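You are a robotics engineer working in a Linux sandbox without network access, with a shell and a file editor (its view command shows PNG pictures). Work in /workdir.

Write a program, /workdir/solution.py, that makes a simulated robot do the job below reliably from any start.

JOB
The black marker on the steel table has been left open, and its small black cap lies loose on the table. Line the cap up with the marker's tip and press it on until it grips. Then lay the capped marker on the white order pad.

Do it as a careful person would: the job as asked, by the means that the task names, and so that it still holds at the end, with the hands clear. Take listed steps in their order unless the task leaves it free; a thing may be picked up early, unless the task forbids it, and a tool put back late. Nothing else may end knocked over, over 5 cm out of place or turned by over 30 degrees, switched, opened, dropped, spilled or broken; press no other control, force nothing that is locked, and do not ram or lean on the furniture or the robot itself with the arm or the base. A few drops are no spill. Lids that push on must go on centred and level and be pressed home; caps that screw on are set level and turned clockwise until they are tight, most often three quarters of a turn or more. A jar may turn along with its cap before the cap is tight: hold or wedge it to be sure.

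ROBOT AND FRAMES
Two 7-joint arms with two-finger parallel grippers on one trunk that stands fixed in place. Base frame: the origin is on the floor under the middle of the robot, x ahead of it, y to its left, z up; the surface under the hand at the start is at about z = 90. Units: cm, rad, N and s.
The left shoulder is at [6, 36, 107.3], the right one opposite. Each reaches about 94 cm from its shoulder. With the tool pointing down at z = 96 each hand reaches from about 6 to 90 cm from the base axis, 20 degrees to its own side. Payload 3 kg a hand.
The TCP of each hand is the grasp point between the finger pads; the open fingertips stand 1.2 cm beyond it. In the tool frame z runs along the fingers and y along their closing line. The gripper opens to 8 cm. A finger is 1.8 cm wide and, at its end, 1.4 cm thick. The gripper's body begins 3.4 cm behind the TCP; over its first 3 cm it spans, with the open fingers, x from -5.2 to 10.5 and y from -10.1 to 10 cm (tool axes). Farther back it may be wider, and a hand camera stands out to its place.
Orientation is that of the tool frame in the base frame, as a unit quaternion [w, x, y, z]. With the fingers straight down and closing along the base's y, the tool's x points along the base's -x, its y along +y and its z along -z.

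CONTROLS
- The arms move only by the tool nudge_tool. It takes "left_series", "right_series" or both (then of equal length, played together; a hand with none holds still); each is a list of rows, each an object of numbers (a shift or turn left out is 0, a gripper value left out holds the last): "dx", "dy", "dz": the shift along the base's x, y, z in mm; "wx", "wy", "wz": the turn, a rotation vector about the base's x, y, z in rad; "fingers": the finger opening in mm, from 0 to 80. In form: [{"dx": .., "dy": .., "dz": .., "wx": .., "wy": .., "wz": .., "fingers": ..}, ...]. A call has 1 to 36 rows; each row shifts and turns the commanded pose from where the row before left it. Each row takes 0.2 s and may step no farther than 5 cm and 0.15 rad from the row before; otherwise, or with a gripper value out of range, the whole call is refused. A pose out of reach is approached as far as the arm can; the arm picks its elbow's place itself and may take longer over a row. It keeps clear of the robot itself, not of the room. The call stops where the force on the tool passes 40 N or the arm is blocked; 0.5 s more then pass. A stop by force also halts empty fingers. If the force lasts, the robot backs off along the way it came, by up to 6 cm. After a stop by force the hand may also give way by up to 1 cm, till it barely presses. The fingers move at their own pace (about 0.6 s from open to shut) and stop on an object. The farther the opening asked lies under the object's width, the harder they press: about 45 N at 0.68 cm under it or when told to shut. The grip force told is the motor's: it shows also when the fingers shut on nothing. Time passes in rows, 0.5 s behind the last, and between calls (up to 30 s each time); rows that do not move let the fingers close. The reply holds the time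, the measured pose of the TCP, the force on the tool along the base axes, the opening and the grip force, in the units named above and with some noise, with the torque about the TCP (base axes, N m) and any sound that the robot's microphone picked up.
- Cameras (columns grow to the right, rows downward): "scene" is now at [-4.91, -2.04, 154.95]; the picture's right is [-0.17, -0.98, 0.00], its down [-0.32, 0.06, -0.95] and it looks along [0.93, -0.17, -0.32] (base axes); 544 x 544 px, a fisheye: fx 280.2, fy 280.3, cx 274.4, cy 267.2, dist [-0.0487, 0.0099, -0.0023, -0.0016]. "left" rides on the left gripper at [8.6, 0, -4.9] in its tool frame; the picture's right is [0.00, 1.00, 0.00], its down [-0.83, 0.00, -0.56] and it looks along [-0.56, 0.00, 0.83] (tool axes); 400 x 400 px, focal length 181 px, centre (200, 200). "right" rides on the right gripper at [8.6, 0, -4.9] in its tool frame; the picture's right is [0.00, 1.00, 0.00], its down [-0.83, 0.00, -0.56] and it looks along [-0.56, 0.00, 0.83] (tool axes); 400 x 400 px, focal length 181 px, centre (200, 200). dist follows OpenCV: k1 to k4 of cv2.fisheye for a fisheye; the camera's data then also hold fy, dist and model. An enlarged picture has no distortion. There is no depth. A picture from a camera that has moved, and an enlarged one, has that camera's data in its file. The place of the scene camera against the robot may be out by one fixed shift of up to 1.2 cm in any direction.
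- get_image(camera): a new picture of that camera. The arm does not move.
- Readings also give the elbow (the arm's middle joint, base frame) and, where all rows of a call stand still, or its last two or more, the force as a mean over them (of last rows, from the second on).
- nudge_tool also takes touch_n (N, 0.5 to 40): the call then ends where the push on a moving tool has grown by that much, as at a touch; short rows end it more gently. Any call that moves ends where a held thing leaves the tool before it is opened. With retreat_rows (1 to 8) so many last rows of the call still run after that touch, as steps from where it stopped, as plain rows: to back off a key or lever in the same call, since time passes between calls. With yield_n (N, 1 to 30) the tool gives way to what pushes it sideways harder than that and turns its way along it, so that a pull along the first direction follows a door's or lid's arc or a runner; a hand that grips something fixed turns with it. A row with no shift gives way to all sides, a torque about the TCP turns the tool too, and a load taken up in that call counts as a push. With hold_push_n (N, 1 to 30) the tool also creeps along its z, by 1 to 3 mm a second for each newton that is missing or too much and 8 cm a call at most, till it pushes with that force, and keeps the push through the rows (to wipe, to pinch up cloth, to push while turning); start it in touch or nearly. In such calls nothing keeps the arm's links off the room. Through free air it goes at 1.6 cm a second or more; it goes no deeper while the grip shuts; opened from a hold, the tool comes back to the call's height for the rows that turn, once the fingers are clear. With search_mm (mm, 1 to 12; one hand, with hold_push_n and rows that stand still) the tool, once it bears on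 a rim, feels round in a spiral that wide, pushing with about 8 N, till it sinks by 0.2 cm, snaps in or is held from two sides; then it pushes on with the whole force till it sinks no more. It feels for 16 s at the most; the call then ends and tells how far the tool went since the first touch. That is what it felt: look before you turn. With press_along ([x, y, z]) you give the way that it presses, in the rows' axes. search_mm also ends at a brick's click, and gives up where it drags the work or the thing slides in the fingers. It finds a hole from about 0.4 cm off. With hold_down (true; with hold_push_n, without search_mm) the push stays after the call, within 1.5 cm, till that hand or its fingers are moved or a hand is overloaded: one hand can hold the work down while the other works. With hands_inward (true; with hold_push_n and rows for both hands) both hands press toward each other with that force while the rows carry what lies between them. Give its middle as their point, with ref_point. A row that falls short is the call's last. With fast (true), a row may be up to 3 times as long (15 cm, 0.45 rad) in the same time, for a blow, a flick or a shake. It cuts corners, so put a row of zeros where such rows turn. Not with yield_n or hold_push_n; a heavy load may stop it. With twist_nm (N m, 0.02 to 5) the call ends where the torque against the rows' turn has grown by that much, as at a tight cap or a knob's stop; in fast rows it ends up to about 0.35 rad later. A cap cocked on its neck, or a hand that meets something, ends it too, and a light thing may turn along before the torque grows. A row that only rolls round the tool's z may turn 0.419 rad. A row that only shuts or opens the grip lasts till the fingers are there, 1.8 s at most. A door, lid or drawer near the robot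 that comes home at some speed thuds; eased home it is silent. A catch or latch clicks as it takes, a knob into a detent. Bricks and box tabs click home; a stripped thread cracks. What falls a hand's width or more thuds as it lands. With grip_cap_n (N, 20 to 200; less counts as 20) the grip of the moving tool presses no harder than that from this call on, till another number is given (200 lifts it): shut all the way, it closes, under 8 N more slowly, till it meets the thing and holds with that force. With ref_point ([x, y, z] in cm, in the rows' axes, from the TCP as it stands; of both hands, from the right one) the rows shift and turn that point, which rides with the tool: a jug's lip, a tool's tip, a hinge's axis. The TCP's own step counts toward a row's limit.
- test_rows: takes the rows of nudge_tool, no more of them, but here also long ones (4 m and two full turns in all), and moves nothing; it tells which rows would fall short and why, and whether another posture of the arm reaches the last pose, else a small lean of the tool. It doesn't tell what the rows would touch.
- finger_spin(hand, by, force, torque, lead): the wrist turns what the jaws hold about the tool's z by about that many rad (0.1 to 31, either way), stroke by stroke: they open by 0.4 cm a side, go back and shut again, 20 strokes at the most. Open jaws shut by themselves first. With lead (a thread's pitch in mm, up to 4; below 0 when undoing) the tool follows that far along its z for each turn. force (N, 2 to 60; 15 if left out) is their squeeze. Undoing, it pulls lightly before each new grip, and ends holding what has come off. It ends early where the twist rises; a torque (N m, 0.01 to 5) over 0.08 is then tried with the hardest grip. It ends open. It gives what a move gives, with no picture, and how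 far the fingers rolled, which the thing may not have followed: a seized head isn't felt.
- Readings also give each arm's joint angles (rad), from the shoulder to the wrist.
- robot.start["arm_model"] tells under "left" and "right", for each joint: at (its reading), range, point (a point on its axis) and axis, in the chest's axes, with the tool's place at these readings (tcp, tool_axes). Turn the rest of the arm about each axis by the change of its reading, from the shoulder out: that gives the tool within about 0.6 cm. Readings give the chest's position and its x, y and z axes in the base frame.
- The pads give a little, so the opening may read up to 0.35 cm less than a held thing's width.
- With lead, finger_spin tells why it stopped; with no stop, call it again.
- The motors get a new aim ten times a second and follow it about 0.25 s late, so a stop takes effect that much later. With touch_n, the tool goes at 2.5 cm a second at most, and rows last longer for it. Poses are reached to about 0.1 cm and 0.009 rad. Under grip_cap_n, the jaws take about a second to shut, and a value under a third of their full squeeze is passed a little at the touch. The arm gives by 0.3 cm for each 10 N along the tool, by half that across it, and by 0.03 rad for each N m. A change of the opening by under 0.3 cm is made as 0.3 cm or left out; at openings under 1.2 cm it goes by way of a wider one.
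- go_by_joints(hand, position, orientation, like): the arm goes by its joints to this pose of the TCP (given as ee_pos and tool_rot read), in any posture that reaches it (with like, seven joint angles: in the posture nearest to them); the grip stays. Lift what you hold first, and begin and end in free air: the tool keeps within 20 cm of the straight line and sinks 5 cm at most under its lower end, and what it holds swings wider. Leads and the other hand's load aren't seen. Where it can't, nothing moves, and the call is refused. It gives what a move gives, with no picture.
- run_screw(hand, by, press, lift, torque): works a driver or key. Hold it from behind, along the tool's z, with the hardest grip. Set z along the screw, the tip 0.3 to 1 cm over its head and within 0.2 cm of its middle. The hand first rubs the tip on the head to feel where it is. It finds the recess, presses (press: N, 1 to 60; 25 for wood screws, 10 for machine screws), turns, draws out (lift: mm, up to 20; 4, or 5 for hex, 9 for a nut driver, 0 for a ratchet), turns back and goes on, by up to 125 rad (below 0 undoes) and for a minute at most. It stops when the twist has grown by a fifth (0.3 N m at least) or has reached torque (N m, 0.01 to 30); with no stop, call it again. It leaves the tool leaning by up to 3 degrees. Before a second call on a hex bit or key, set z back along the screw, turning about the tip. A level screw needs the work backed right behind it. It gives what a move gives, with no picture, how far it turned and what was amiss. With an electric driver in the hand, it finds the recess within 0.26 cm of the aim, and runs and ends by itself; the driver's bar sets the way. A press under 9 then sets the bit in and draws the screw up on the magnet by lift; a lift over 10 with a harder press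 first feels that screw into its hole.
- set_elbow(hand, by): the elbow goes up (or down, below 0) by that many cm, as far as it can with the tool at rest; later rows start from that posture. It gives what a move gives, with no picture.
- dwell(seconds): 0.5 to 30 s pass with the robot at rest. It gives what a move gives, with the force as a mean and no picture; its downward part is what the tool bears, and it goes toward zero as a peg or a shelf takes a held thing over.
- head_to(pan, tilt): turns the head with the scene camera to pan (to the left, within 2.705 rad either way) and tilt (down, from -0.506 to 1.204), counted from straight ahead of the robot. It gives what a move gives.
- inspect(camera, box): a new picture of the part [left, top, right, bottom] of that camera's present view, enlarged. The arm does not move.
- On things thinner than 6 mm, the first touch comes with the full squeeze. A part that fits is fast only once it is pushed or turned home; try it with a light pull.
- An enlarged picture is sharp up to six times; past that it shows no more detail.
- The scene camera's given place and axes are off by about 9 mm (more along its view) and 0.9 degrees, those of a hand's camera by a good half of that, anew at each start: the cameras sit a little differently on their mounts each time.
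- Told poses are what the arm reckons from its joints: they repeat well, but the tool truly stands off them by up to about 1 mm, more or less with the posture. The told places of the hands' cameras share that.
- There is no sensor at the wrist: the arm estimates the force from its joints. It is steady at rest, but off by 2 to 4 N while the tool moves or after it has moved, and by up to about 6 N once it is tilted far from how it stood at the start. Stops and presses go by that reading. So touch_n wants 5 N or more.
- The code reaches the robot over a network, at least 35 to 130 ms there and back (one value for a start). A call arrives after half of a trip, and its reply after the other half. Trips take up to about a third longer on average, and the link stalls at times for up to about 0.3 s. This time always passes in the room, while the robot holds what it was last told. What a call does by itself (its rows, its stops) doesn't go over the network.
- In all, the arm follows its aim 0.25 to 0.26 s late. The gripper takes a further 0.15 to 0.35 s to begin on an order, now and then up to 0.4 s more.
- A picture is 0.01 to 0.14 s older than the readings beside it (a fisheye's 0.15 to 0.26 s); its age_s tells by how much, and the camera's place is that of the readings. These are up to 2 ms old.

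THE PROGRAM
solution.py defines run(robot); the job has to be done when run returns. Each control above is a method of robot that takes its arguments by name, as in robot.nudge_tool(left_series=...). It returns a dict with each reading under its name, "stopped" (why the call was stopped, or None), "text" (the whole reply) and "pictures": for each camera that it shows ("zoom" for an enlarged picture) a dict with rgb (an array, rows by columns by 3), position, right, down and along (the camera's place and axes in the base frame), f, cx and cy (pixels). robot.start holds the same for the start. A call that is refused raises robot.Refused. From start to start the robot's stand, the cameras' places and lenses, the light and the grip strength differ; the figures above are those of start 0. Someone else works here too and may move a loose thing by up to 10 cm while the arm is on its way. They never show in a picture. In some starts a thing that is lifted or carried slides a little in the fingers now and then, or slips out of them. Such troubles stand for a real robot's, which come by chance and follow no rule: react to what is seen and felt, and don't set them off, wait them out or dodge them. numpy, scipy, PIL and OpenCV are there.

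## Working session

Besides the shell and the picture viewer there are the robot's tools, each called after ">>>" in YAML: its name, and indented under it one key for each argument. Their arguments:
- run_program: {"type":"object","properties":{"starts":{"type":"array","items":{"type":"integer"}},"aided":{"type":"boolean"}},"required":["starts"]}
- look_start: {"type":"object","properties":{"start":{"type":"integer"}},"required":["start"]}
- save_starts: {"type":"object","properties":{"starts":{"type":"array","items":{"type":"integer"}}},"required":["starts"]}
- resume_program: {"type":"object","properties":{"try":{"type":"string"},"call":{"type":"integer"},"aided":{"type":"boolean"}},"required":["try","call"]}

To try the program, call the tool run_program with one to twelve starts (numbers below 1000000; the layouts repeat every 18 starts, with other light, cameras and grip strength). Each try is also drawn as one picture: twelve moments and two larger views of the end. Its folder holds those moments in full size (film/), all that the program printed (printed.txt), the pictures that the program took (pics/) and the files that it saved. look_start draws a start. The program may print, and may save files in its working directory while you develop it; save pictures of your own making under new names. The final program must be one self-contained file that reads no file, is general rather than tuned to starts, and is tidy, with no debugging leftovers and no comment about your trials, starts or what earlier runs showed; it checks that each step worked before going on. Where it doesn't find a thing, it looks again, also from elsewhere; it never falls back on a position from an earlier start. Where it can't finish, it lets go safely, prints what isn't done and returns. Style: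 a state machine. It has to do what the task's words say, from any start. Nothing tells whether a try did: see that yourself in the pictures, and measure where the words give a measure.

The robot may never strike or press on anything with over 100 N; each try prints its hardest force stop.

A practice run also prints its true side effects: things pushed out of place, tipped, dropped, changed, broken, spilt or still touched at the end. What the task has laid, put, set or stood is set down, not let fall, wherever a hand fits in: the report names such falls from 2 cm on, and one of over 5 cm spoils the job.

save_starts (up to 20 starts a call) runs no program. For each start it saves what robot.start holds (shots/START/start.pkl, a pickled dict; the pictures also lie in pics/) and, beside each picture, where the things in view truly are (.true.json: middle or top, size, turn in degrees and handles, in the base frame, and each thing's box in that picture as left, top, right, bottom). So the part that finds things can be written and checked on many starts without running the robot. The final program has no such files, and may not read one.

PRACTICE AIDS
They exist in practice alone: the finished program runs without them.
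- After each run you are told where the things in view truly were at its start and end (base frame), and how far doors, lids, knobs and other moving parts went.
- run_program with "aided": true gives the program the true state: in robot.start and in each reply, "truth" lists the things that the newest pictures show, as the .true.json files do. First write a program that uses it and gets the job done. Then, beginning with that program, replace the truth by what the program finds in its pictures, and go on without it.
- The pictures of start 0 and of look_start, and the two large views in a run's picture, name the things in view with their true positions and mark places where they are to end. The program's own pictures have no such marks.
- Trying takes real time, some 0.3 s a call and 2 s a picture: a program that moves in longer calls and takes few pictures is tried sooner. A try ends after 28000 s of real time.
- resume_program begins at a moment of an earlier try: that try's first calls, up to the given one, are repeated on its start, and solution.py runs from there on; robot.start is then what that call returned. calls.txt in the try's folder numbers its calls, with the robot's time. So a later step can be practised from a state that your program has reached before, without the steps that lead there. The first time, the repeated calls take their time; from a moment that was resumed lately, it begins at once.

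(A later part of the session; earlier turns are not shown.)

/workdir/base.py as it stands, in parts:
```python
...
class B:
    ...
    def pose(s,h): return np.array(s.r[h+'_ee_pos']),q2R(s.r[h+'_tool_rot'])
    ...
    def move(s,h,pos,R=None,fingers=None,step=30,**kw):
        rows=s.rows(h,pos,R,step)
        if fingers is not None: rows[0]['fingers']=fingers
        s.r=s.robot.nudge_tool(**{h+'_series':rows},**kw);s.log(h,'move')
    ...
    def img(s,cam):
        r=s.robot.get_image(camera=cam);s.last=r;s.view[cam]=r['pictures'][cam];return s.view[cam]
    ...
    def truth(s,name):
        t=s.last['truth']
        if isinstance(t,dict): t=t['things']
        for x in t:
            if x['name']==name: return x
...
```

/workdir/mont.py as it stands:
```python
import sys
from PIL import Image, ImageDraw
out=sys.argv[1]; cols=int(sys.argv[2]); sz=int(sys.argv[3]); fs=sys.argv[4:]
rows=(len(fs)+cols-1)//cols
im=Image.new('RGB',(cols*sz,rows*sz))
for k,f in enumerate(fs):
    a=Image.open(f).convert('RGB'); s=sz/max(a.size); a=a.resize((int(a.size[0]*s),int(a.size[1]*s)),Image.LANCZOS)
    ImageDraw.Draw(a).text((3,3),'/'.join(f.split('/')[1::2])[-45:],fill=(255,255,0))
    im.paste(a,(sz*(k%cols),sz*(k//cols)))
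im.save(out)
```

>>> run_program:
  starts: [0]
  aided: true

```text
start 0: the program ran to its end; ended at 70 s after 82 calls; force stops 0; side effects: marker is still touched; marker/cap is still touched; picture: runs/004_start0/film.png
truly, at the start (base frame, cm): marker middle [69.3, -14.5, 90.7], turned -78.0 degrees; order pad middle [65.8, 6.8, 90.7], turned -66.0 degrees; box lid middle [62.9, 28.2, 96.1], turned to 98.4 degrees (shut 98.0, open 0.0); fried-chicken box middle [65.8, 29.4, 95.9], turned -67.0 degrees; bottle cap middle [75.9, -3.3, 108.5], turned -70.0 degrees; corner tab middle [59.8, -28.5, 92.5], turned to 0.0 degrees (shut 89.0, open 0.0); corner tab middle [60.0, -28.5, 92.5], turned to -0.0 degrees (shut 89.0, open 0.0); side wall panel middle [51.8, -32.8, 92.5], turned to -0.0 degrees (shut 80.0, open 0.0); side wall panel middle [51.6, -32.9, 92.5], turned to -0.0 degrees (shut 80.0, open 0.0); side wall panel middle [51.5, -33.4, 92.3], turned to 0.0 degrees (shut 80.0, open 0.0); fried-chicken box middle [81.7, 10.4, 97.9], turned -44.0 degrees; lid side flap middle [67.7, -24.8, 92.5], turned to -0.0 degrees (shut 101.0, open 0.0); frosted bottle middle [75.9, -3.3, 99.4], turned -70.0 degrees; marker cap middle [62.1, -11.0, 92.1], turned -90.0 degrees; corner tab middle [43.5, -36.7, 92.5], turned to 0.0 degrees (shut 89.0, open 0.0); corner tab middle [43.7, -37.1, 92.4], turned to 0.0 degrees (shut 89.0, open 0.0)
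truly, at the end (base frame, cm): marker middle [59.3, -15.6, 99.0], turned 7.0 degrees; order pad middle [65.8, 6.8, 90.7], turned -66.0 degrees; marker cap middle [59.3, -10.6, 101.3], turned 0.0 degrees; corner tab middle [60.0, -28.5, 92.5], turned to -0.0 degrees (shut 89.0, open 0.0); corner tab middle [59.8, -28.5, 92.5], turned to 0.0 degrees (shut 89.0, open 0.0); lid side flap middle [67.7, -24.8, 92.5], turned to -0.0 degrees (shut 101.0, open 0.0); lid side flap middle [67.6, -25.1, 92.3], turned to 0.0 degrees (shut 101.0, open 0.0); lid side flap middle [68.0, -25.4, 92.3], turned to -0.0 degrees (shut 101.0, open 0.0); lid side flap middle [68.3, -25.1, 92.4], turned to 0.0 degrees (shut 101.0, open 0.0); side wall panel middle [51.6, -32.9, 92.5], turned to -0.0 degrees (shut 80.0, open 0.0); frosted bottle middle [75.9, -3.3, 99.4], turned -70.0 degrees; bottle cap middle [75.9, -3.3, 108.5], turned -70.0 degrees; back wall panel middle [65.4, -39.8, 92.5], turned to -0.1 degrees (shut 83.0, open 0.0); box lid middle [74.1, -35.3, 92.5], turned to 0.0 degrees (shut 97.0, open 0.0); box lid middle [74.3, -35.4, 92.4], turned to 0.0 degrees (shut 97.0, open 0.0); box lid middle [74.6, -35.7, 92.4], turned to 0.0 degrees (shut 97.0, open 0.0)
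truly, parts that move: box lid turns from 98 (shut) to 0 (open) degrees: 98.4 at the start, 98.4 to 98.4 on the way, 98.4 at the end; corner tab turns from 89 (shut) to 0 (open) degrees: 0 at the start, 0 to 0 on the way, 0 at the end; corner tab turns from 89 (shut) to 0 (open) degrees: -0 at the start, -0 to -0 on the way, -0 at the end; side wall panel turns from 80 (shut) to 0 (open) degrees: -0 at the start, -0 to -0 on the way, -0 at the end; side wall panel turns from 80 (shut) to 0 (open) degrees: -0 at the start, -0 to -0 on the way, -0 at the end; side wall panel turns from 80 (shut) to 0 (open) degrees: 0 at the start, 0 to 0 on the way, 0 at the end; lid side flap turns from 101 (shut) to 0 (open) degrees: -0 at the start, -0 to -0 on the way, -0 at the end; corner tab turns from 89 (shut) to 0 (open) degrees: 0 at the start, 0 to 0 on the way, 0 at the end
.76778751901544 -19.597748355526107 [-1.4, 16.9, 5.8] []
  TRUTH marker ([59.3, -15.8, 98.8], 6.0, 65, [95.2, 102.4])
  TRUTH marker cap ([59.4, -9.3, 101.9], 1.0, 65, [100.0, 103.7])
move 61.4 left [59.17, -9.4, 101.91] F [-0.2, 4.2, -0.8] gap 1.7 44.8 stop: None {'heard': 'snap'}
    -0.40962183624169096 3.7764451320909105 -5.419525343153325 [-0.4, 4.4, -0.5] []
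  TRUTH marker ([59.2, -15.2, 99.2], 7.0, 64, [95.5, 102.9])
  TRUTH marker cap ([59.2, -10.2, 101.5], 0.0, 64, [99.6, 103.3])
move 63.8 left [59.17, -9.53, 101.82] F [-0.9, 7.4, 0.9] gap 1.7 44.9 stop: None {}
    -0.5612513094957098 7.232140917226624 -8.808530796692867 [-1.0, 7.7, 0.6] []
  TRUTH marker ([59.2, -15.3, 99.1], 7.0, 64, [95.4, 102.8])
  TRUTH marker cap ([59.2, -10.3, 101.4], 0.0, 64, [99.6, 103.3])
move 66.2 left [59.26, -9.66, 101.76] F [-1.7, 10.2, 2.3] gap 1.7 45.1 stop: None {}
    -0.6995915222619548 10.083468824899704 -11.925643914121416 [-1.6, 10.1, 2.2] []
  TRUTH marker ([59.3, -15.5, 99.0], 7.0, 65, [95.4, 102.7])
  TRUTH marker cap ([59.3, -10.5, 101.4], 0.0, 65, [99.5, 103.2])
move 68.7 left [59.28, -9.79, 101.7] F [-2.0, 13.0, 4.7] gap 1.7 44.9 stop: None {}
    -0.8385424476637582 13.73215236183919 -14.915971553027758 [-2.0, 13.1, 4.4] []
  TRUTH marker ([59.3, -15.6, 99.0], 7.0, 65, [95.3, 102.7])
  TRUTH marker cap ([59.3, -10.6, 101.3], 0.0, 65, [99.4, 103.1])
t: 69.7
left_ee_pos: [59.28, -9.79, 101.71]
left_tool_rot: [0.38, 0.598, -0.596, 0.379]
left_contact_force: [-2.0, 13.1, 4.4]
left_mean force: [-2.06, 12.86, 4.5]
left_torque: [-0.19, 0.39, -0.29]
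left_finger_gap: 1.7
left_grip_force: 44.9
left_joint angles: [0.305, 0.407, 0.298, 1.885, 1.477, 0.782, 1.007]
left_elbow: [24.09, 27.71, 133.21]
right_ee_pos: [59.28, -18.18, 98.49]
right_tool_rot: [0.153, -0.689, 0.692, 0.153]
right_contact_force: [0.8, -13.8, -5.7]
right_mean force: [0.85, -13.82, -5.62]
right_torque: [0.02, 0.0, -0.01]
right_finger_gap: 1.33
right_grip_force: 45.1
right_joint angles: [-0.009, 0.12, 0.246, 2.197, 0.564, 0.805, -1.728]
right_elbow: [17.81, -34.09, 137.69]
chest position: [0.0, 0.0, 107.3]
chest axes: [[1.0, 0.0, 0.0], [0.0, 1.0, 0.0], [0.0, 0.0, 1.0]]
head pan, tilt: [-0.099, 0.75]
```

```bash
cd /workdir; grep -v '^$' runs/004_start0/printed.txt | grep -E 'move|grip |TRUTH|^    ' | cut -c1-170; ls runs/004_start0/pics/*zoom.png | wc -l;  python3 mont.py pics/m.png 4 450 $(ls runs/004_start0/pics/*zoom.png | head -12)
```

```text
move 3.2 left [50.01, 24.97, 120.0] F [0.5, 1.0, -0.8] gap 7.99 0.1 stop: None {}
move 4.6 right [49.98, -34.94, 120.0] F [-0.8, 0.3, -0.3] gap 7.99 0.1 stop: None {}
  TRUTH marker ([69.3, -14.5, 90.7], -78.0, 90, [89.8, 91.6])
  TRUTH marker cap None
move 8.1 left [58.09, -10.96, 116.02] F [-0.1, 0.5, -1.5] gap 7.99 0.1 stop: None {}
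move 9.9 left [62.08, -11.05, 100.03] F [-0.8, 0.0, 0.0] gap 4.0 0.2 stop: None {}
  TRUTH marker ([69.3, -14.5, 90.7], -78.0, 90, [89.8, 91.6])
  TRUTH marker cap ([62.1, -11.0, 92.1], -90.0, 0, [90.0, 94.3])
move 11.8 left [62.03, -11.01, 93.16] F [1.2, -0.6, -1.0] gap 4.0 0.1 stop: None {}
grip 13.8 left [62.13, -11.02, 93.12] F [0.7, -0.7, -1.2] gap 1.7 45.0 stop: None {}
  TRUTH marker ([62.7, -17.4, 90.8], -76.0, 90, [89.8, 91.7])
  TRUTH marker cap ([62.1, -11.0, 92.2], -90.0, 0, [90.0, 94.3])
move 15.1 left [62.03, -11.0, 98.99] F [-0.3, -0.9, -1.7] gap 1.7 44.3 stop: None {}
  TRUTH marker ([62.7, -17.4, 90.8], -76.0, 90, [89.8, 91.7])
  TRUTH marker cap ([62.0, -11.0, 98.0], -90.0, 0, [95.9, 100.2])
move 17.7 left [58.11, 10.96, 108.0] F [0.2, 0.9, -1.0] gap 1.7 44.8 stop: None {}
move 19.9 right [60.91, -14.97, 116.02] F [-1.1, 0.1, 0.8] gap 7.99 0.1 stop: None {}
move 21.9 right [66.86, -15.09, 99.98] F [-1.2, 0.2, -0.7] gap 4.0 0.0 stop: None {}
  TRUTH marker ([62.7, -17.4, 90.8], -76.0, 90, [89.8, 91.7])
  TRUTH marker cap ([58.1, 11.0, 107.0], -90.0, 0, [104.9, 109.2])
move 27.2 right [60.29, -17.99, 91.38] F [0.2, 0.7, 0.3] gap 4.0 0.1 stop: None {}
grip 28.8 right [60.29, -18.0, 91.39] F [0.3, 0.7, 0.3] gap 1.33 45.2 stop: None {}
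  TRUTH marker ([62.7, -17.4, 90.7], -76.0, 90, [89.8, 91.7])
  TRUTH marker cap ([58.1, 10.9, 107.1], -90.0, 0, [104.9, 109.2])
move 30.2 right [60.21, -18.0, 97.99] F [-1.0, 0.3, 0.7] gap 1.33 44.8 stop: None {}
  TRUTH marker ([62.7, -17.4, 97.4], -76.0, 90, [96.4, 98.3])
  TRUTH marker cap ([58.1, 10.9, 107.1], -90.0, 0, [104.9, 109.2])
move 31.1 right [59.13, -19.98, 99.05] F [0.0, 0.4, 0.8] gap 1.33 45.2 stop: None {}
move 34.1 right [59.15, -17.56, 98.68] F [-0.9, -1.3, 0.1] gap 1.33 44.7 stop: None {}
move 37.9 left [59.06, 2.05, 107.06] F [0.5, -1.1, -1.8] gap 1.7 45.2 stop: None {}
move 39.2 left [59.07, -5.25, 103.73] F [-0.1, -0.3, -2.1] gap 1.7 44.9 stop: None {}
  TRUTH marker ([59.2, -15.0, 99.2], 7.0, 65, [95.5, 102.8])
  TRUTH marker cap ([59.1, -6.1, 103.3], 0.0, 65, [101.5, 105.2])
  TRUTH marker ([59.2, -15.0, 99.2], 7.0, 65, [95.5, 102.8])
  TRUTH marker cap ([59.1, -6.1, 103.3], 0.0, 65, [101.5, 105.2])
  TRUTH marker ([59.2, -15.0, 99.2], 7.0, 65, [95.5, 102.8])
  TRUTH marker cap ([59.1, -6.1, 103.3], 0.0, 65, [101.5, 105.2])
move 41.5 left [59.08, -6.11, 103.35] F [0.9, -1.1, -2.5] gap 1.7 44.7 stop: None {}
    3.1946010531388236 -2.0112223939179934 -0.6705701507441998 [0.7, -1.1, -2.4] []
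move 44.2 left [59.1, -7.04, 102.92] F [0.3, -1.3, -1.4] gap 1.7 44.9 stop: None {}
    2.187524401751421 -1.812127515758694 -0.7973556292664097 [0.2, -1.3, -1.5] []
move 46.9 left [59.17, -7.77, 102.62] F [0.2, 3.2, -1.4] gap 1.7 44.9 stop: None {}
    1.3767819003343154 2.3024122257247757 -4.663943481746379 [0.5, 3.1, -1.2] []
  TRUTH marker ([59.2, -15.2, 99.1], 7.0, 65, [95.5, 102.7])
  TRUTH marker cap ([59.2, -8.6, 102.2], 1.0, 65, [100.4, 104.1])
move 49.4 left [59.2, -7.93, 102.56] F [0.6, 5.9, 0.8] gap 1.7 45.1 stop: None {}
    1.193126298216232 5.552417948031059 -7.841639804415573 [0.4, 5.8, 0.7] []
  TRUTH marker ([59.2, -15.3, 99.0], 7.0, 65, [95.4, 102.7])
  TRUTH marker cap ([59.2, -8.7, 102.2], 1.0, 65, [100.3, 104.0])
move 51.7 left [59.21, -8.03, 102.49] F [-0.2, 8.6, 2.2] gap 1.7 45.2 stop: None {}
    1.0674646333022093 9.008113733166773 -10.475551454862776 [-0.4, 9.1, 1.8] []
  TRUTH marker ([59.3, -15.4, 99.0], 6.0, 65, [95.3, 102.6])
  TRUTH marker cap ([59.3, -8.9, 102.1], 1.0, 65, [100.3, 103.9])
move 54.1 left [59.3, -8.17, 102.46] F [-0.7, 11.8, 3.2] gap 1.7 45.3 stop: None {}
    0.9381874984063263 11.962286672254569 -13.393569694132026 [-0.7, 11.8, 3.0] []
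  TRUTH marker ([59.3, -15.6, 98.9], 6.0, 65, [95.3, 102.6])
  TRUTH marker cap ([59.3, -9.0, 102.0], 1.0, 65, [100.2, 103.9])
move 56.5 left [59.32, -8.3, 102.38] F [-0.4, 14.5, 3.8] gap 1.7 44.7 stop: None {}
    0.7950103903871182 15.194459073808881 -16.383897333038366 [-0.4, 14.9, 4.0] []
  TRUTH marker ([59.3, -15.7, 98.9], 6.0, 65, [95.3, 102.5])
  TRUTH marker cap ([59.3, -9.1, 102.0], 1.0, 65, [100.1, 103.8])
move 58.9 left [59.35, -8.43, 102.3] F [-1.1, 17.1, 5.9] gap 1.7 44.9 stop: None {}
    0.6391547345156963 17.76778751901544 -19.597748355526107 [-1.4, 16.9, 5.8] []
  TRUTH marker ([59.3, -15.8, 98.8], 6.0, 65, [95.2, 102.4])
  TRUTH marker cap ([59.4, -9.3, 101.9], 1.0, 65, [100.0, 103.7])
move 61.4 left [59.17, -9.4, 101.91] F [-0.2, 4.2, -0.8] gap 1.7 44.8 stop: None {'heard': 'snap'}
    -0.40962183624169096 3.7764451320909105 -5.419525343153325 [-0.4, 4.4, -0.5] []
  TRUTH marker ([59.2, -15.2, 99.2], 7.0, 64, [95.5, 102.9])
  TRUTH marker cap ([59.2, -10.2, 101.5], 0.0, 64, [99.6, 103.3])
move 63.8 left [59.17, -9.53, 101.82] F [-0.9, 7.4, 0.9] gap 1.7 44.9 stop: None {}
    -0.5612513094957098 7.232140917226624 -8.808530796692867 [-1.0, 7.7, 0.6] []
  TRUTH marker ([59.2, -15.3, 99.1], 7.0, 64, [95.4, 102.8])
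  TRUTH marker cap ([59.2, -10.3, 101.4], 0.0, 64, [99.6, 103.3])
move 66.2 left [59.26, -9.66, 101.76] F [-1.7, 10.2, 2.3] gap 1.7 45.1 stop: None {}
    -0.6995915222619548 10.083468824899704 -11.925643914121416 [-1.6, 10.1, 2.2] []
  TRUTH marker ([59.3, -15.5, 99.0], 7.0, 65, [95.4, 102.7])
  TRUTH marker cap ([59.3, -10.5, 101.4], 0.0, 65, [99.5, 103.2])
move 68.7 left [59.28, -9.79, 101.7] F [-2.0, 13.0, 4.7] gap 1.7 44.9 stop: None {}
    -0.8385424476637582 13.73215236183919 -14.915971553027758 [-2.0, 13.1, 4.4] []
  TRUTH marker ([59.3, -15.6, 99.0], 7.0, 65, [95.3, 102.7])
  TRUTH marker cap ([59.3, -10.6, 101.3], 0.0, 65, [99.4, 103.1])
19
```

View /workdir/pics/m.png

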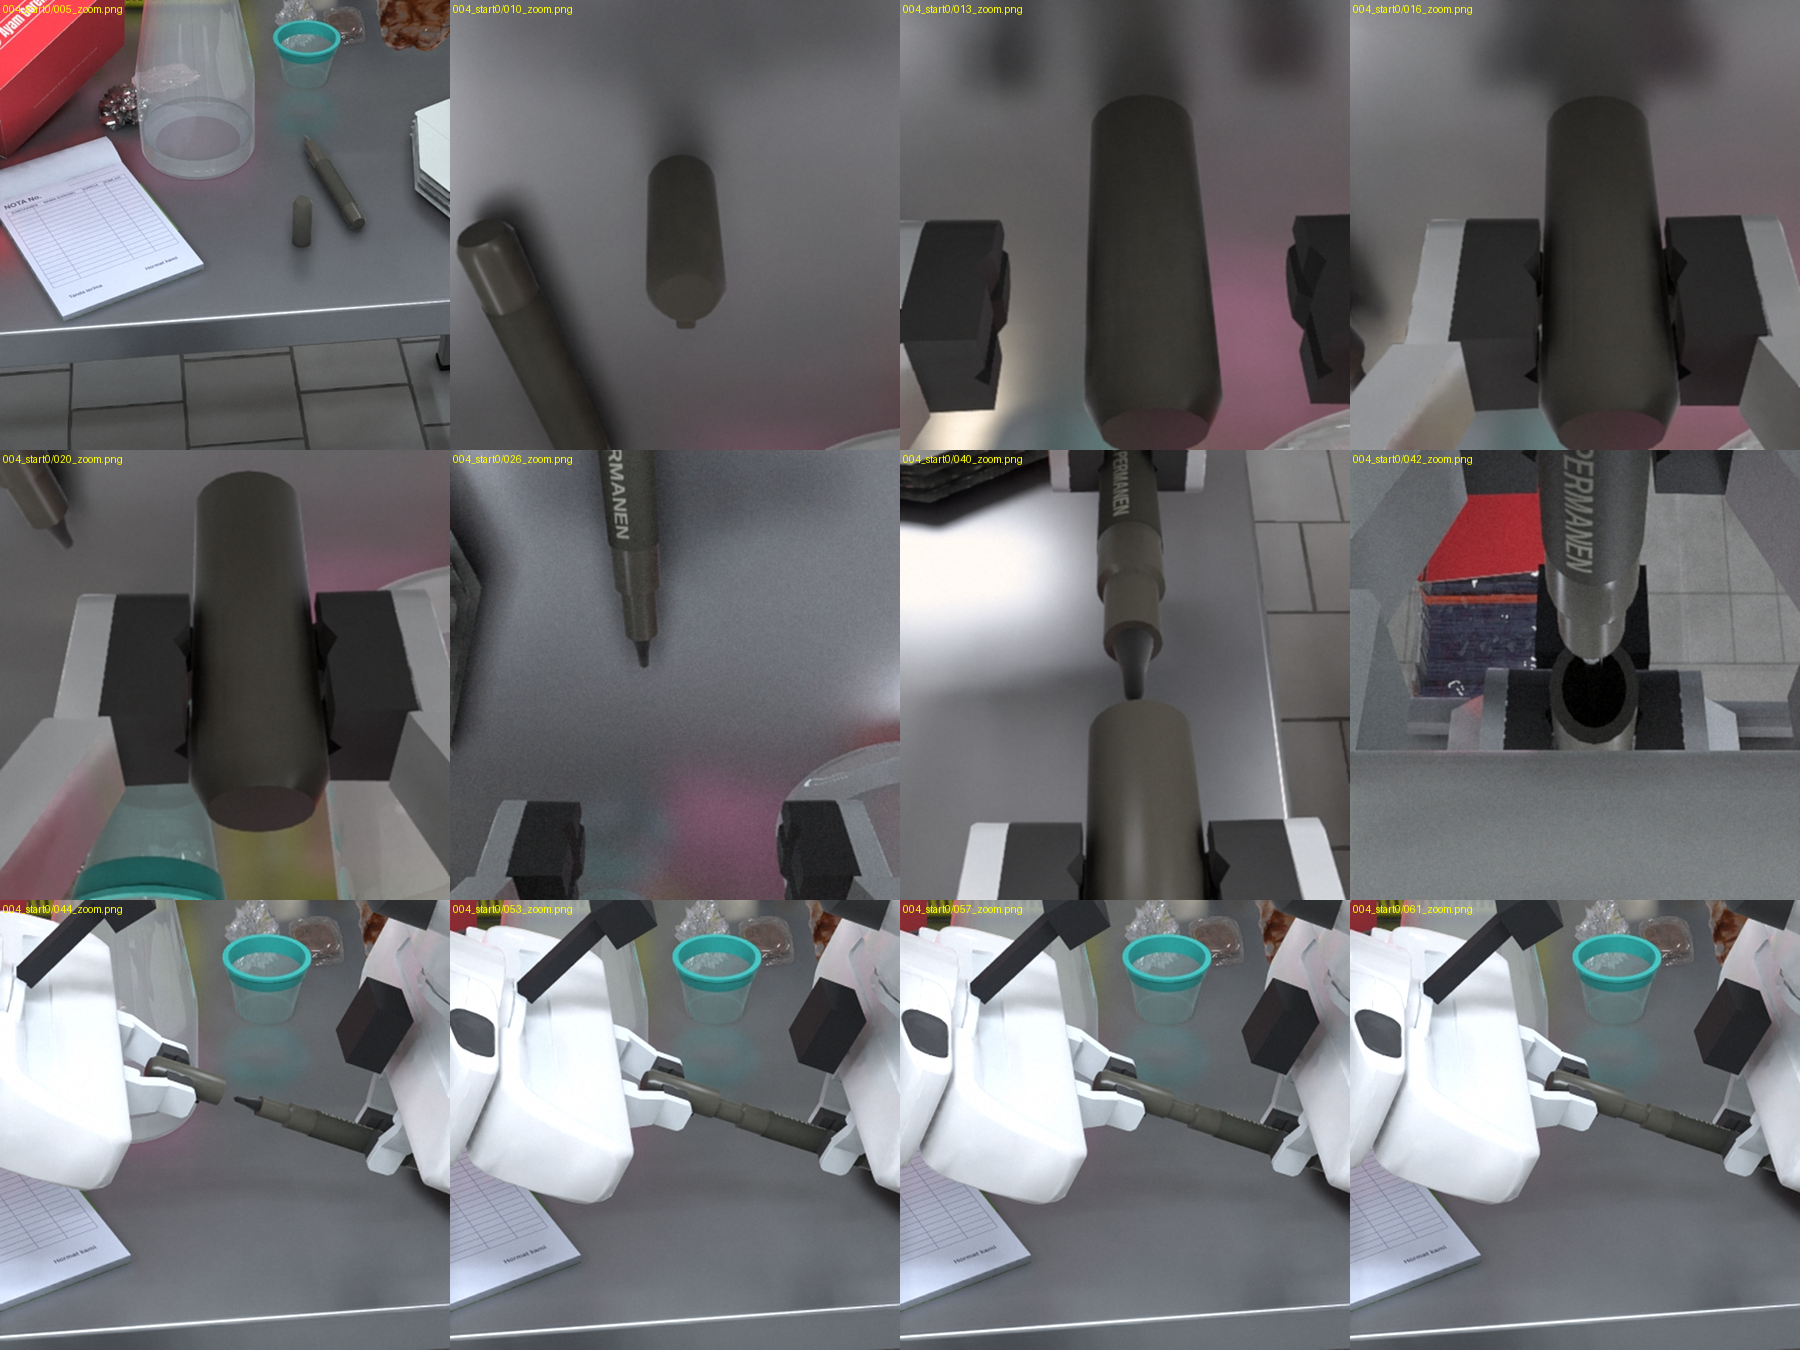

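```bash
cd /workdir; sed -n 36,48p runs/004_start0/calls.txt; cat base.py > solution.py; cat >> solution.py <<'E'
def run(robot):
    b=B(robot);b.log=lambda *a:None
    a,e=np.radians(90),np.radians(25)
    d=np.array([np.cos(a)*np.cos(e),np.sin(a)*np.cos(e),np.sin(e)])
    up=np.array([0,0,1.])-d*d[2];up/=np.linalg.norm(up);side=np.cross(up,d)
    b.r=robot.dwell(seconds=0.5)
    p0,R0=b.pose('left');tip=p0-4.2*d
    def rel():
        b.img('left');m=b.truth('marker');c=b.truth('marker cap');v=np.array(c['centre'])-m['centre']
        return np.array([v@d,v@up,v@side]),m['tilt'],c['tilt']
    for ou,os in [(0,0),(.1,0),(.2,0),(-.1,0),(-.2,0),(0,.1),(0,.2),(0,-.1),(0,-.2),(0,.3),(0,-.3),(.3,0),(-.3,0),(0,.45),(-.45,0)]:
        o=ou*up+os*side
        b.move('left',p0+o,R0);b.move('left',p0+o,R0)
        b.move('left',p0+o-4.8*d,R0,step=2,touch_n=6)
        v=b.pose('left')[0]-tip;F=np.array(b.r['right_contact_force'])
        print(ou,os,'at',np.array([v@d,v@up,v@side]),'F',np.array([F@d,F@up,F@side]),b.r['stopped'],b.r.get('heard'),rel())
        b.move('left',p0+o,R0)
    print('\n'*2000)
E
```

```text
36 39.6 s inspect
37 39.7 s get_image
38 39.9 s inspect
39 41.5 s nudge_tool
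40 42.6 s dwell
41 44.2 s nudge_tool
42 45.3 s dwell
43 46.9 s nudge_tool
44 48.1 s dwell
45 48.2 s get_image
46 48.3 s inspect
47 49.4 s nudge_tool
48 50.5 s dwell
```

>>> resume_program:
  try: "runs/004_start0"
  call: 38
  aided: true

```text
start 0: the program ran to its end; ended at 150 s after 76 calls; force stops 0; side effects: marker/cap tipped; marker is still touched; marker/cap is still touched; picture: runs/005_start0/film.png
truly, at the start (base frame, cm): marker middle [69.3, -14.5, 90.7], turned -78.0 degrees; order pad middle [65.8, 6.8, 90.7], turned -66.0 degrees; box lid middle [62.9, 28.2, 96.1], turned to 98.4 degrees (shut 98.0, open 0.0); fried-chicken box middle [65.8, 29.4, 95.9], turned -67.0 degrees; bottle cap middle [75.9, -3.3, 108.5], turned -70.0 degrees; corner tab middle [59.8, -28.5, 92.5], turned to 0.0 degrees (shut 89.0, open 0.0); corner tab middle [60.0, -28.5, 92.5], turned to -0.0 degrees (shut 89.0, open 0.0); side wall panel middle [51.8, -32.8, 92.5], turned to -0.0 degrees (shut 80.0, open 0.0); side wall panel middle [51.6, -32.9, 92.5], turned to -0.0 degrees (shut 80.0, open 0.0); side wall panel middle [51.5, -33.4, 92.3], turned to 0.0 degrees (shut 80.0, open 0.0); fried-chicken box middle [81.7, 10.4, 97.9], turned -44.0 degrees; lid side flap middle [67.7, -24.8, 92.5], turned to -0.0 degrees (shut 101.0, open 0.0); frosted bottle middle [75.9, -3.3, 99.4], turned -70.0 degrees; marker cap middle [62.1, -11.0, 92.1], turned -90.0 degrees; corner tab middle [43.5, -36.7, 92.5], turned to 0.0 degrees (shut 89.0, open 0.0); corner tab middle [43.7, -37.1, 92.4], turned to 0.0 degrees (shut 89.0, open 0.0)
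truly, at the end (base frame, cm): marker middle [59.7, -17.3, 98.0], turned 3.0 degrees; order pad middle [65.8, 6.8, 90.7], turned -66.0 degrees; marker cap middle [59.0, -5.9, 103.1], turned 21.0 degrees; corner tab middle [60.0, -28.5, 92.5], turned to -0.0 degrees (shut 89.0, open 0.0); corner tab middle [59.8, -28.5, 92.5], turned to 0.0 degrees (shut 89.0, open 0.0); corner tab middle [60.3, -28.8, 92.4], turned to -0.0 degrees (shut 89.0, open 0.0); corner tab middle [59.6, -28.9, 92.3], turned to 0.0 degrees (shut 89.0, open 0.0); corner tab middle [59.9, -29.0, 92.3], turned to -0.0 degrees (shut 89.0, open 0.0); lid side flap middle [67.7, -24.8, 92.5], turned to -0.0 degrees (shut 101.0, open 0.0); lid side flap middle [67.6, -25.1, 92.3], turned to 0.0 degrees (shut 101.0, open 0.0); lid side flap middle [68.0, -25.4, 92.3], turned to -0.0 degrees (shut 101.0, open 0.0); lid side flap middle [68.3, -25.1, 92.4], turned to 0.0 degrees (shut 101.0, open 0.0); side wall panel middle [51.8, -32.8, 92.5], turned to -0.0 degrees (shut 80.0, open 0.0); side wall panel middle [52.1, -33.1, 92.4], turned to -0.0 degrees (shut 80.0, open 0.0); side wall panel middle [51.6, -32.9, 92.5], turned to -0.0 degrees (shut 80.0, open 0.0); bottle cap middle [75.9, -3.3, 108.5], turned -70.0 degrees
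truly, parts that move: box lid turns from 98 (shut) to 0 (open) degrees: 98.4 at the start, 98.4 to 98.4 on the way, 98.4 at the end; corner tab turns from 89 (shut) to 0 (open) degrees: 0 at the start, 0 to 0 on the way, 0 at the end; corner tab turns from 89 (shut) to 0 (open) degrees: -0 at the start, -0 to -0 on the way, -0 at the end; side wall panel turns from 80 (shut) to 0 (open) degrees: -0 at the start, -0 to -0 on the way, -0 at the end; side wall panel turns from 80 (shut) to 0 (open) degrees: -0 at the start, -0 to -0 on the way, -0 at the end; side wall panel turns from 80 (shut) to 0 (open) degrees: 0 at the start, 0 to 0 on the way, 0 at the end; lid side flap turns from 101 (shut) to 0 (open) degrees: -0 at the start, -0 to -0 on the way, -0 at the end; corner tab turns from 89 (shut) to 0 (open) degrees: 0 at the start, 0 to 0 on the way, 0 at the end
as much as was asked; the commanded pose now lies on the row's line, as far along as the tool got None (array([ 8.82, -0.25,  0.6 ]), 67, 65)
0 0.45 at [-0.58  0.12  0.45] F [-0.25 -0.54  0.8 ] None None (array([7.42, 0.29, 1.1 ]), 67, 65)
-0.45 0 at [ 0.46 -0.44 -0.04] F [-0.19 -1.35  0.5 ] stopped in row 23 (left hand): the force on the tool changed by as much as was asked; the commanded pose now lies on the row's line, as far along as the tool got None (array([ 8.82, -0.25,  0.7 ]), 67, 65)
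```

```bash
cd /workdir; grep -v '^$' runs/005_start0/printed.txt | sed 's/(left hand): the force on the tool changed by as much as was asked; the commanded pose now lies on the row.s line, as far along as the tool got//' | cut -c1-170; python3 mont.py pics/m.png 4 400 $(ls runs/005_start0/pics/*left.png | sed -n '1,8p')
```

```text
0 0 at [ 1.36 -0.   -0.03] F [-1.14  0.64  0.9 ] stopped in row 18  None (array([ 7.25, -0.07,  0.  ]), 65, 65)
0.1 0 at [ 1.16 -0.02 -0.06] F [-0.73  0.34  1.5 ] stopped in row 19  None (array([ 7.34, -0.11,  0.2 ]), 66, 65)
0.2 0 at [ 2.44  0.24 -0.03] F [-0.5   0.34  1.2 ] stopped in row 12  None (array([8.72, 0.24, 0.1 ]), 66, 65)
-0.1 0 at [ 0.77 -0.04 -0.05] F [-1.21  0.24  1.1 ] stopped in row 20  None (array([ 7.34, -0.11,  0.2 ]), 66, 65)
-0.2 0 at [ 0.57 -0.17 -0.06] F [-0.43 -0.46  1.4 ] stopped in row 22  None (array([ 7.3, -0.2,  0.3]), 66, 65)
0 0.1 at [ 1.93 -0.02  0.06] F [-0.92 -0.56  1.6 ] stopped in row 14  None (array([ 8.77, -0.12,  0.5 ]), 66, 65)
0 0.2 at [ 1.67 -0.05  0.18] F [-1.34 -0.26  2.  ] stopped in row 16  None (array([ 8.77, -0.12,  0.6 ]), 66, 65)
0 -0.1 at [ 1.45  0.01 -0.17] F [-0.91 -1.01  2.  ] stopped in row 18  None (array([8.77, 0.11, 0.3 ]), 66, 65)
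0 -0.2 at [ 1.25  0.11 -0.21] F [ 0.4  -0.08  0.6 ] stopped in row 18  None (array([8.72, 0.24, 0.3 ]), 67, 65)
0 0.3 at [-0.42 -0.01  0.31] F [-3.18  0.05  0.8 ] None None (array([7.24, 0.15, 0.8 ]), 67, 65)
0 -0.3 at [ 0.96  0.05 -0.35] F [-0.54  0.03  0.7 ] stopped in row 20  None (array([8.81, 0.2 , 0.3 ]), 67, 65)
0.3 0 at [-0.54  0.38 -0.03] F [-1.75  0.04  0.6 ] None None (array([7.32, 0.56, 0.6 ]), 67, 65)
-0.3 0 at [ 0.73 -0.42 -0.02] F [-0.26 -0.32  0.6 ] stopped in row 20  None (array([ 8.82, -0.25,  0.6 ]), 67, 65)
0 0.45 at [-0.58  0.12  0.45] F [-0.25 -0.54  0.8 ] None None (array([7.42, 0.29, 1.1 ]), 67, 65)
-0.45 0 at [ 0.46 -0.44 -0.04] F [-0.19 -1.35  0.5 ] stopped in row 23  None (array([ 8.82, -0.25,  0.7 ]), 67, 65)
```

View /workdir/pics/m.png

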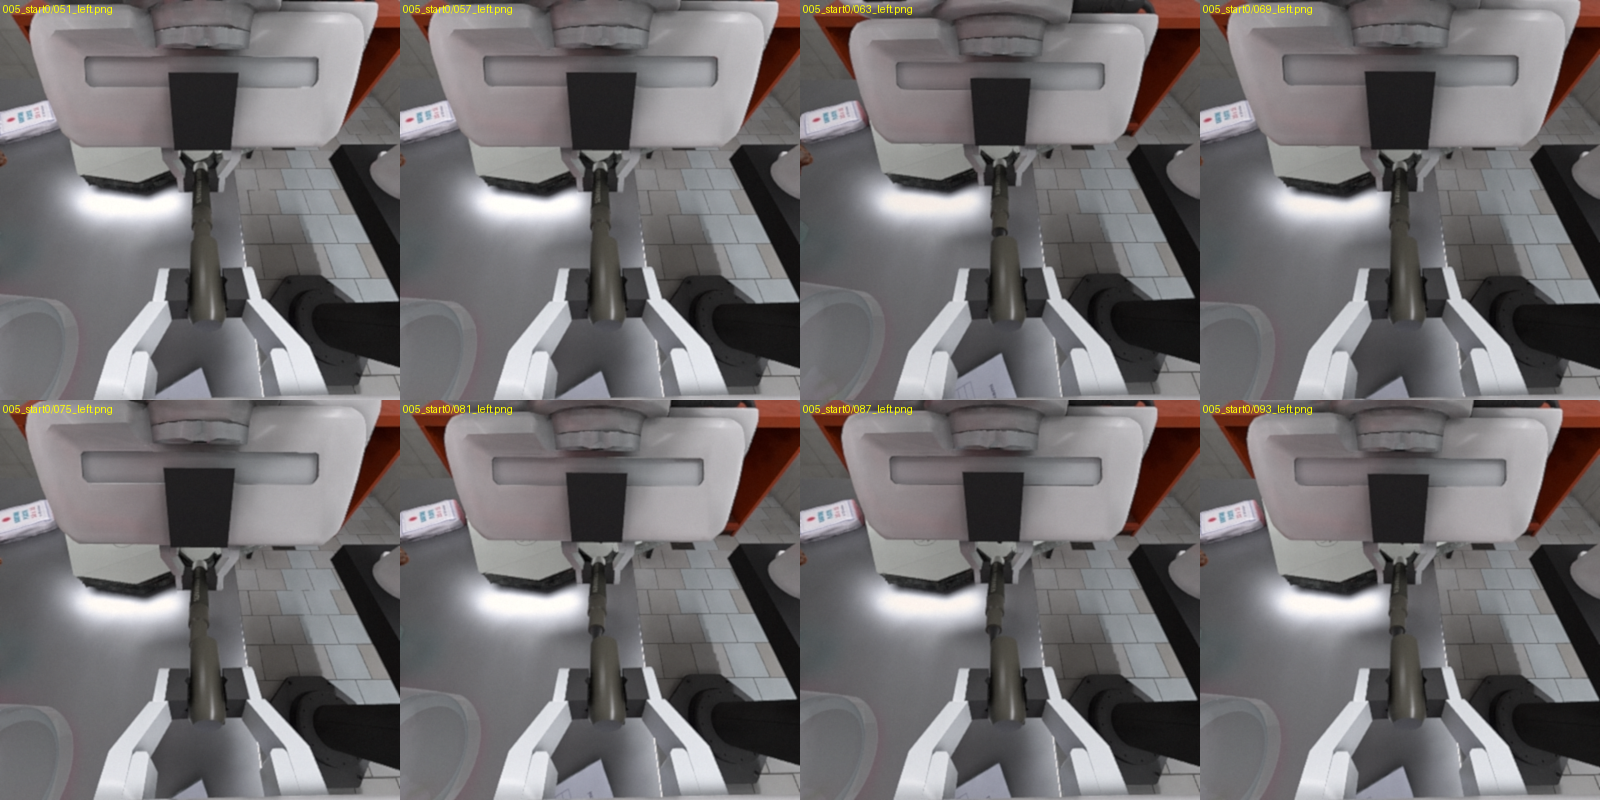

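```bash
cd /workdir; cat base.py > solution.py; cat >> solution.py <<'E'
def run(robot):
    b=B(robot);b.log=lambda *a:None
    a,e=np.radians(90),np.radians(25)
    d=np.array([np.cos(a)*np.cos(e),np.sin(a)*np.cos(e),np.sin(e)])
    up=np.array([0,0,1.])-d*d[2];up/=np.linalg.norm(up);side=np.cross(up,d);M=np.array([d,up,side])
    b.r=robot.dwell(seconds=0.5)
    p0,R0=b.pose('left');tip=p0-4.2*d;pr,Rr=b.pose('right')
    print('side',side)
    def rel():
        b.img('left');m=b.truth('marker');c=b.truth('marker cap');v=np.array(c['centre'])-m['centre']
        return M@v,m['tilt'],m['yaw'],c['tilt'],c['yaw']
    def st(tag):
        print('  ',tag,'L',M@(b.pose('left')[0]-tip),'R',M@(b.pose('right')[0]-pr),'FR',M@b.r['right_contact_force'],'FL',M@b.r['left_contact_force'],b.r.get('heard'))
    for ou,os in [(0,0),(0,.1),(0,-.1),(0,.2),(0,-.2),(-.1,0),(.1,0),(-.2,0),(.2,0),(0,.3),(0,-.3),(-.3,0),(.3,0),(0,.45),(-.45,0)]:
        o=ou*up+os*side
        b.move('left',p0+o,R0);b.move('right',pr,Rr);b.move('left',p0+o,R0)
        F0=M@b.r['right_contact_force']
        print(ou,os,F0)
        b.move('left',tip+o+2.5*d,R0,step=3);st('a')
        if (M@b.r['right_contact_force']-F0)[0]>-2:
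            b.move('left',tip+o+0.9*d,R0,step=3);st('b')
        print('     ',rel())
        b.move('left',p0+o,R0)
    print('\n'*2000)
E
```

```text
(no output)
```

>>> resume_program:
  try: "runs/004_start0"
  call: 38
  aided: true

```text
start 0: the program ran to its end; ended at 147 s after 105 calls; force stops 0; side effects: marker/cap tipped; marker is still touched; marker/cap is still touched; picture: runs/006_start0/film.png
truly, at the start (base frame, cm): marker middle [69.3, -14.5, 90.7], turned -78.0 degrees; order pad middle [65.8, 6.8, 90.7], turned -66.0 degrees; box lid middle [62.9, 28.2, 96.1], turned to 98.4 degrees (shut 98.0, open 0.0); fried-chicken box middle [65.8, 29.4, 95.9], turned -67.0 degrees; bottle cap middle [75.9, -3.3, 108.5], turned -70.0 degrees; corner tab middle [59.8, -28.5, 92.5], turned to 0.0 degrees (shut 89.0, open 0.0); corner tab middle [60.0, -28.5, 92.5], turned to -0.0 degrees (shut 89.0, open 0.0); side wall panel middle [51.8, -32.8, 92.5], turned to -0.0 degrees (shut 80.0, open 0.0); side wall panel middle [51.6, -32.9, 92.5], turned to -0.0 degrees (shut 80.0, open 0.0); side wall panel middle [51.5, -33.4, 92.3], turned to 0.0 degrees (shut 80.0, open 0.0); fried-chicken box middle [81.7, 10.4, 97.9], turned -44.0 degrees; lid side flap middle [67.7, -24.8, 92.5], turned to -0.0 degrees (shut 101.0, open 0.0); frosted bottle middle [75.9, -3.3, 99.4], turned -70.0 degrees; marker cap middle [62.1, -11.0, 92.1], turned -90.0 degrees; corner tab middle [43.5, -36.7, 92.5], turned to 0.0 degrees (shut 89.0, open 0.0); corner tab middle [43.7, -37.1, 92.4], turned to 0.0 degrees (shut 89.0, open 0.0)
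truly, at the end (base frame, cm): marker middle [59.2, -15.0, 99.1], turned 7.0 degrees; order pad middle [65.8, 6.8, 90.7], turned -66.0 degrees; marker cap middle [59.0, -6.3, 102.7], turned 0.0 degrees; corner tab middle [60.0, -28.5, 92.5], turned to -0.0 degrees (shut 89.0, open 0.0); corner tab middle [59.8, -28.5, 92.5], turned to 0.0 degrees (shut 89.0, open 0.0); lid side flap middle [67.7, -24.8, 92.5], turned to -0.0 degrees (shut 101.0, open 0.0); lid side flap middle [67.6, -25.1, 92.3], turned to 0.0 degrees (shut 101.0, open 0.0); lid side flap middle [68.0, -25.4, 92.3], turned to -0.0 degrees (shut 101.0, open 0.0); frosted bottle middle [75.9, -3.3, 99.4], turned -70.0 degrees; bottle cap middle [75.9, -3.3, 108.5], turned -70.0 degrees; side wall panel middle [51.6, -32.9, 92.5], turned to -0.0 degrees (shut 80.0, open 0.0); back wall panel middle [65.4, -39.8, 92.5], turned to -0.1 degrees (shut 83.0, open 0.0); box lid middle [74.1, -35.3, 92.5], turned to 0.0 degrees (shut 97.0, open 0.0); box lid middle [74.3, -35.4, 92.4], turned to 0.0 degrees (shut 97.0, open 0.0); stiff spare blank middle [63.4, -40.9, 91.9], turned -62.0 degrees; stiff spare blank middle [63.6, -40.8, 92.0], turned -61.0 degrees
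truly, parts that move: box lid turns from 98 (shut) to 0 (open) degrees: 98.4 at the start, 98.4 to 98.4 on the way, 98.4 at the end; corner tab turns from 89 (shut) to 0 (open) degrees: 0 at the start, 0 to 0 on the way, 0 at the end; corner tab turns from 89 (shut) to 0 (open) degrees: -0 at the start, -0 to -0 on the way, -0 at the end; side wall panel turns from 80 (shut) to 0 (open) degrees: -0 at the start, -0 to -0 on the way, -0 at the end; side wall panel turns from 80 (shut) to 0 (open) degrees: -0 at the start, -0 to -0 on the way, -0 at the end; side wall panel turns from 80 (shut) to 0 (open) degrees: 0 at the start, 0 to 0 on the way, 0 at the end; lid side flap turns from 101 (shut) to 0 (open) degrees: -0 at the start, -0 to -0 on the way, -0 at the end; corner tab turns from 89 (shut) to 0 (open) degrees: 0 at the start, 0 to 0 on the way, 0 at the end
.03 0.06] FR [-0.01  0.22  2.  ] FL [-2.06 -1.58 -1.8 ] None
   b L [ 1.25 -0.11  0.31] R [-0.35  0.02  0.03] FR [-8.84 -0.73  1.  ] FL [ 6.65 -0.89 -0.9 ] None
      (array([ 7.25, -0.07,  0.4 ]), 65, 6.0, 65, 1.0)
-0.45 0 [ 0.02 -0.89  0.8 ]
   a L [ 2.5  -0.55  0.  ] R [-0.01 -0.04  0.01] FR [ 0.07 -0.8   0.7 ] FL [-2.39 -1.09 -1.1 ] None
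   b L [ 1.29 -0.45 -0.17] R [-0.36 -0.01 -0.04] FR [-7.35 -1.32  1.1 ] FL [ 5.14 -1.29  0.2 ] None
      (array([ 7.3 , -0.43, -0.1 ]), 66, 6.0, 65, 0.0)
```

```bash
cd /workdir; grep -v '^$' runs/006_start0/printed.txt | cut -c1-170
```

```text
side [-1.  0.  0.]
0 0 [-0.58 -0.06  0.2 ]
   a L [2.49 0.   0.05] R [ 0.01 -0.    0.  ] FR [-0.62 -0.15  0.3 ] FL [-1.21 -1.64 -0.4 ] None
   b L [ 1.26  0.07 -0.16] R [-0.36  0.01 -0.07] FR [-7.38  0.02 -0.7 ] FL [ 6.82 -2.18  0.5 ] None
      (array([ 7.2 ,  0.06, -0.1 ]), 65, 7.0, 65, 1.0)
0 0.1 [-0.31  0.04  1.3 ]
   a L [ 2.54 -0.04  0.09] R [-0.01 -0.04  0.01] FR [-0.27  0.13  1.3 ] FL [-0.91 -1.23 -2.1 ] None
   b L [ 1.28  0.06 -0.01] R [-0.32  0.05 -0.01] FR [-7.14  1.01 -0.2 ] FL [ 5.75 -0.69 -1.  ] None
      (array([ 7.25, -0.07,  0.1 ]), 66, 6.0, 65, 1.0)
0 -0.1 [-0.5   0.12  1.2 ]
   a L [ 2.44 -0.05 -0.12] R [-0.    0.02 -0.03] FR [-0.27  0.13  1.1 ] FL [-2.31 -0.69 -0.6 ] None
   b L [ 1.27 -0.02 -0.3 ] R [-0.32  0.02 -0.08] FR [-7.1   1.33 -0.  ] FL [ 4.89 -0.63  1.  ] None
      (array([ 7.29,  0.02, -0.1 ]), 66, 6.0, 65, 0.0)
0 0.2 [-0.41  0.3   0.5 ]
   a L [ 2.43 -0.03  0.18] R [ 0.01  0.02 -0.01] FR [-0.82  0.6   0.5 ] FL [-0.26 -0.32 -1.  ] None
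   b L [ 1.32 -0.03  0.  ] R [-0.27  0.07 -0.08] FR [-7.76  0.64 -0.  ] FL [ 5.92 -0.55 -0.6 ] None
      (array([ 7.25, -0.07,  0.2 ]), 65, 6.0, 65, 0.0)
0 -0.2 [-0.48 -0.33  1.2 ]
   a L [ 2.41 -0.07 -0.2 ] R [ 0.04 -0.03 -0.02] FR [-0.53 -0.42  1.  ] FL [-1.79 -0.05 -1.  ] None
   b L [ 1.34 -0.03 -0.34] R [-0.28 -0.01 -0.02] FR [-7.39 -1.19  0.4 ] FL [5.9  0.12 0.1 ] None
      (array([ 7.29,  0.02, -0.3 ]), 66, 6.0, 65, 1.0)
-0.1 0 [-0.83 -0.83  0.9 ]
   a L [ 2.54 -0.13  0.03] R [0.02 0.06 0.07] FR [-1.05 -0.83  0.8 ] FL [-0.61 -0.6  -1.7 ] None
   b L [ 0.87 -0.09  0.01] R [0.03 0.06 0.08] FR [-0.92 -0.79  0.9 ] FL [-0.52 -0.64 -0.6 ] None
      (array([ 6.54, -0.18,  0.  ]), 66, 7.0, 65, 1.0)
0.1 0 [-0.3  -0.63  0.8 ]
   a L [2.52 0.08 0.01] R [ 0.03 -0.05 -0.02] FR [-0.94 -0.12  0.9 ] FL [-1.09 -1.15  0.2 ] None
   b L [ 1.28  0.16 -0.15] R [-0.31 -0.01 -0.11] FR [-8.51  0.44 -0.6 ] FL [ 7.41 -1.14  1.9 ] None
      (array([7.24, 0.15, 0.  ]), 65, 7.0, 65, 1.0)
-0.2 0 [ 0.42 -0.53  0.3 ]
   a L [ 2.51 -0.15 -0.02] R [-0.04 -0.01 -0.02] FR [ 0.33 -0.48  0.4 ] FL [-1.03 -1.5  -0.8 ] None
   b L [ 0.84 -0.19 -0.01] R [-0.03 -0.01 -0.02] FR [ 0.28 -0.35  1.6 ] FL [-2.25 -1.27 -0.8 ] None
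      (array([ 6.54, -0.18,  0.1 ]), 65, 7.0, 65, 0.0)
0.2 0 [-0.08 -0.4   0.9 ]
   a L [2.5  0.25 0.04] R [0.04 0.06 0.02] FR [-0.35 -0.28  0.8 ] FL [-1.05 -0.83 -0.6 ] None
   b L [ 1.3   0.15 -0.18] R [-0.31  0.07 -0.04] FR [-8.2   0.63 -0.5 ] FL [ 6.57 -1.3  -1.1 ] None
      (array([ 7.2 ,  0.06, -0.1 ]), 65, 6.0, 65, 0.0)
0 0.3 [-1.13 -1.24  0.7 ]
   a L [2.56 0.05 0.28] R [-0.    0.02  0.01] FR [-1.18 -0.88  1.  ] FL [-1.46 -2.19 -0.9 ] None
   b L [1.25 0.01 0.15] R [-0.35  0.06 -0.05] FR [-9.01  0.78  0.5 ] FL [ 7.01 -2.72  0.1 ] None
      (array([7.29, 0.02, 0.2 ]), 66, 6.0, 65, 1.0)
0 -0.3 [-0.55  0.48  0.2 ]
   a L [ 2.52 -0.01 -0.29] R [-0.04  0.01  0.01] FR [-0.68  0.43 -0.  ] FL [-4.2  -1.68 -0.1 ] None
   b L [ 1.27  0.09 -0.43] R [-0.35 -0.   -0.03] FR [-8.63 -0.06 -1.3 ] FL [5.97 0.74 0.9 ] None
      (array([ 7.33,  0.11, -0.3 ]), 65, 6.0, 65, 0.0)
-0.3 0 [-0.4   0.08  0.1 ]
   a L [ 2.43 -0.32  0.02] R [-0.    0.    0.03] FR [-0.68  0.21  0.4 ] FL [-1.38 -0.35 -2.5 ] None
   b L [ 1.3  -0.31 -0.13] R [-0.32  0.04 -0.07] FR [-7.28 -0.47 -0.2 ] FL [ 6.59 -0.31  0.6 ] None
      (array([ 7.26, -0.29,  0.  ]), 66, 6.0, 65, 0.0)
0.3 0 [ 1.   -0.46  0.6 ]
   a L [ 2.86  0.38 -0.1 ] R [-0.25 -0.   -0.07] FR [-5.49 -0.42  1.6 ] FL [ 4.04 -0.56 -1.2 ] None
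      (array([8.76, 0.33, 0.  ]), 65, 7.0, 65, 0.0)
0 0.45 [0.08 0.18 1.1 ]
   a L [2.57 0.05 0.39] R [0.01 0.03 0.06] FR [-0.01  0.22  2.  ] FL [-2.06 -1.58 -1.8 ] None
   b L [ 1.25 -0.11  0.31] R [-0.35  0.02  0.03] FR [-8.84 -0.73  1.  ] FL [ 6.65 -0.89 -0.9 ] None
      (array([ 7.25, -0.07,  0.4 ]), 65, 6.0, 65, 1.0)
-0.45 0 [ 0.02 -0.89  0.8 ]
   a L [ 2.5  -0.55  0.  ] R [-0.01 -0.04  0.01] FR [ 0.07 -0.8   0.7 ] FL [-2.39 -1.09 -1.1 ] None
   b L [ 1.29 -0.45 -0.17] R [-0.36 -0.01 -0.04] FR [-7.35 -1.32  1.1 ] FL [ 5.14 -1.29  0.2 ] None
      (array([ 7.3 , -0.43, -0.1 ]), 66, 6.0, 65, 0.0)
```

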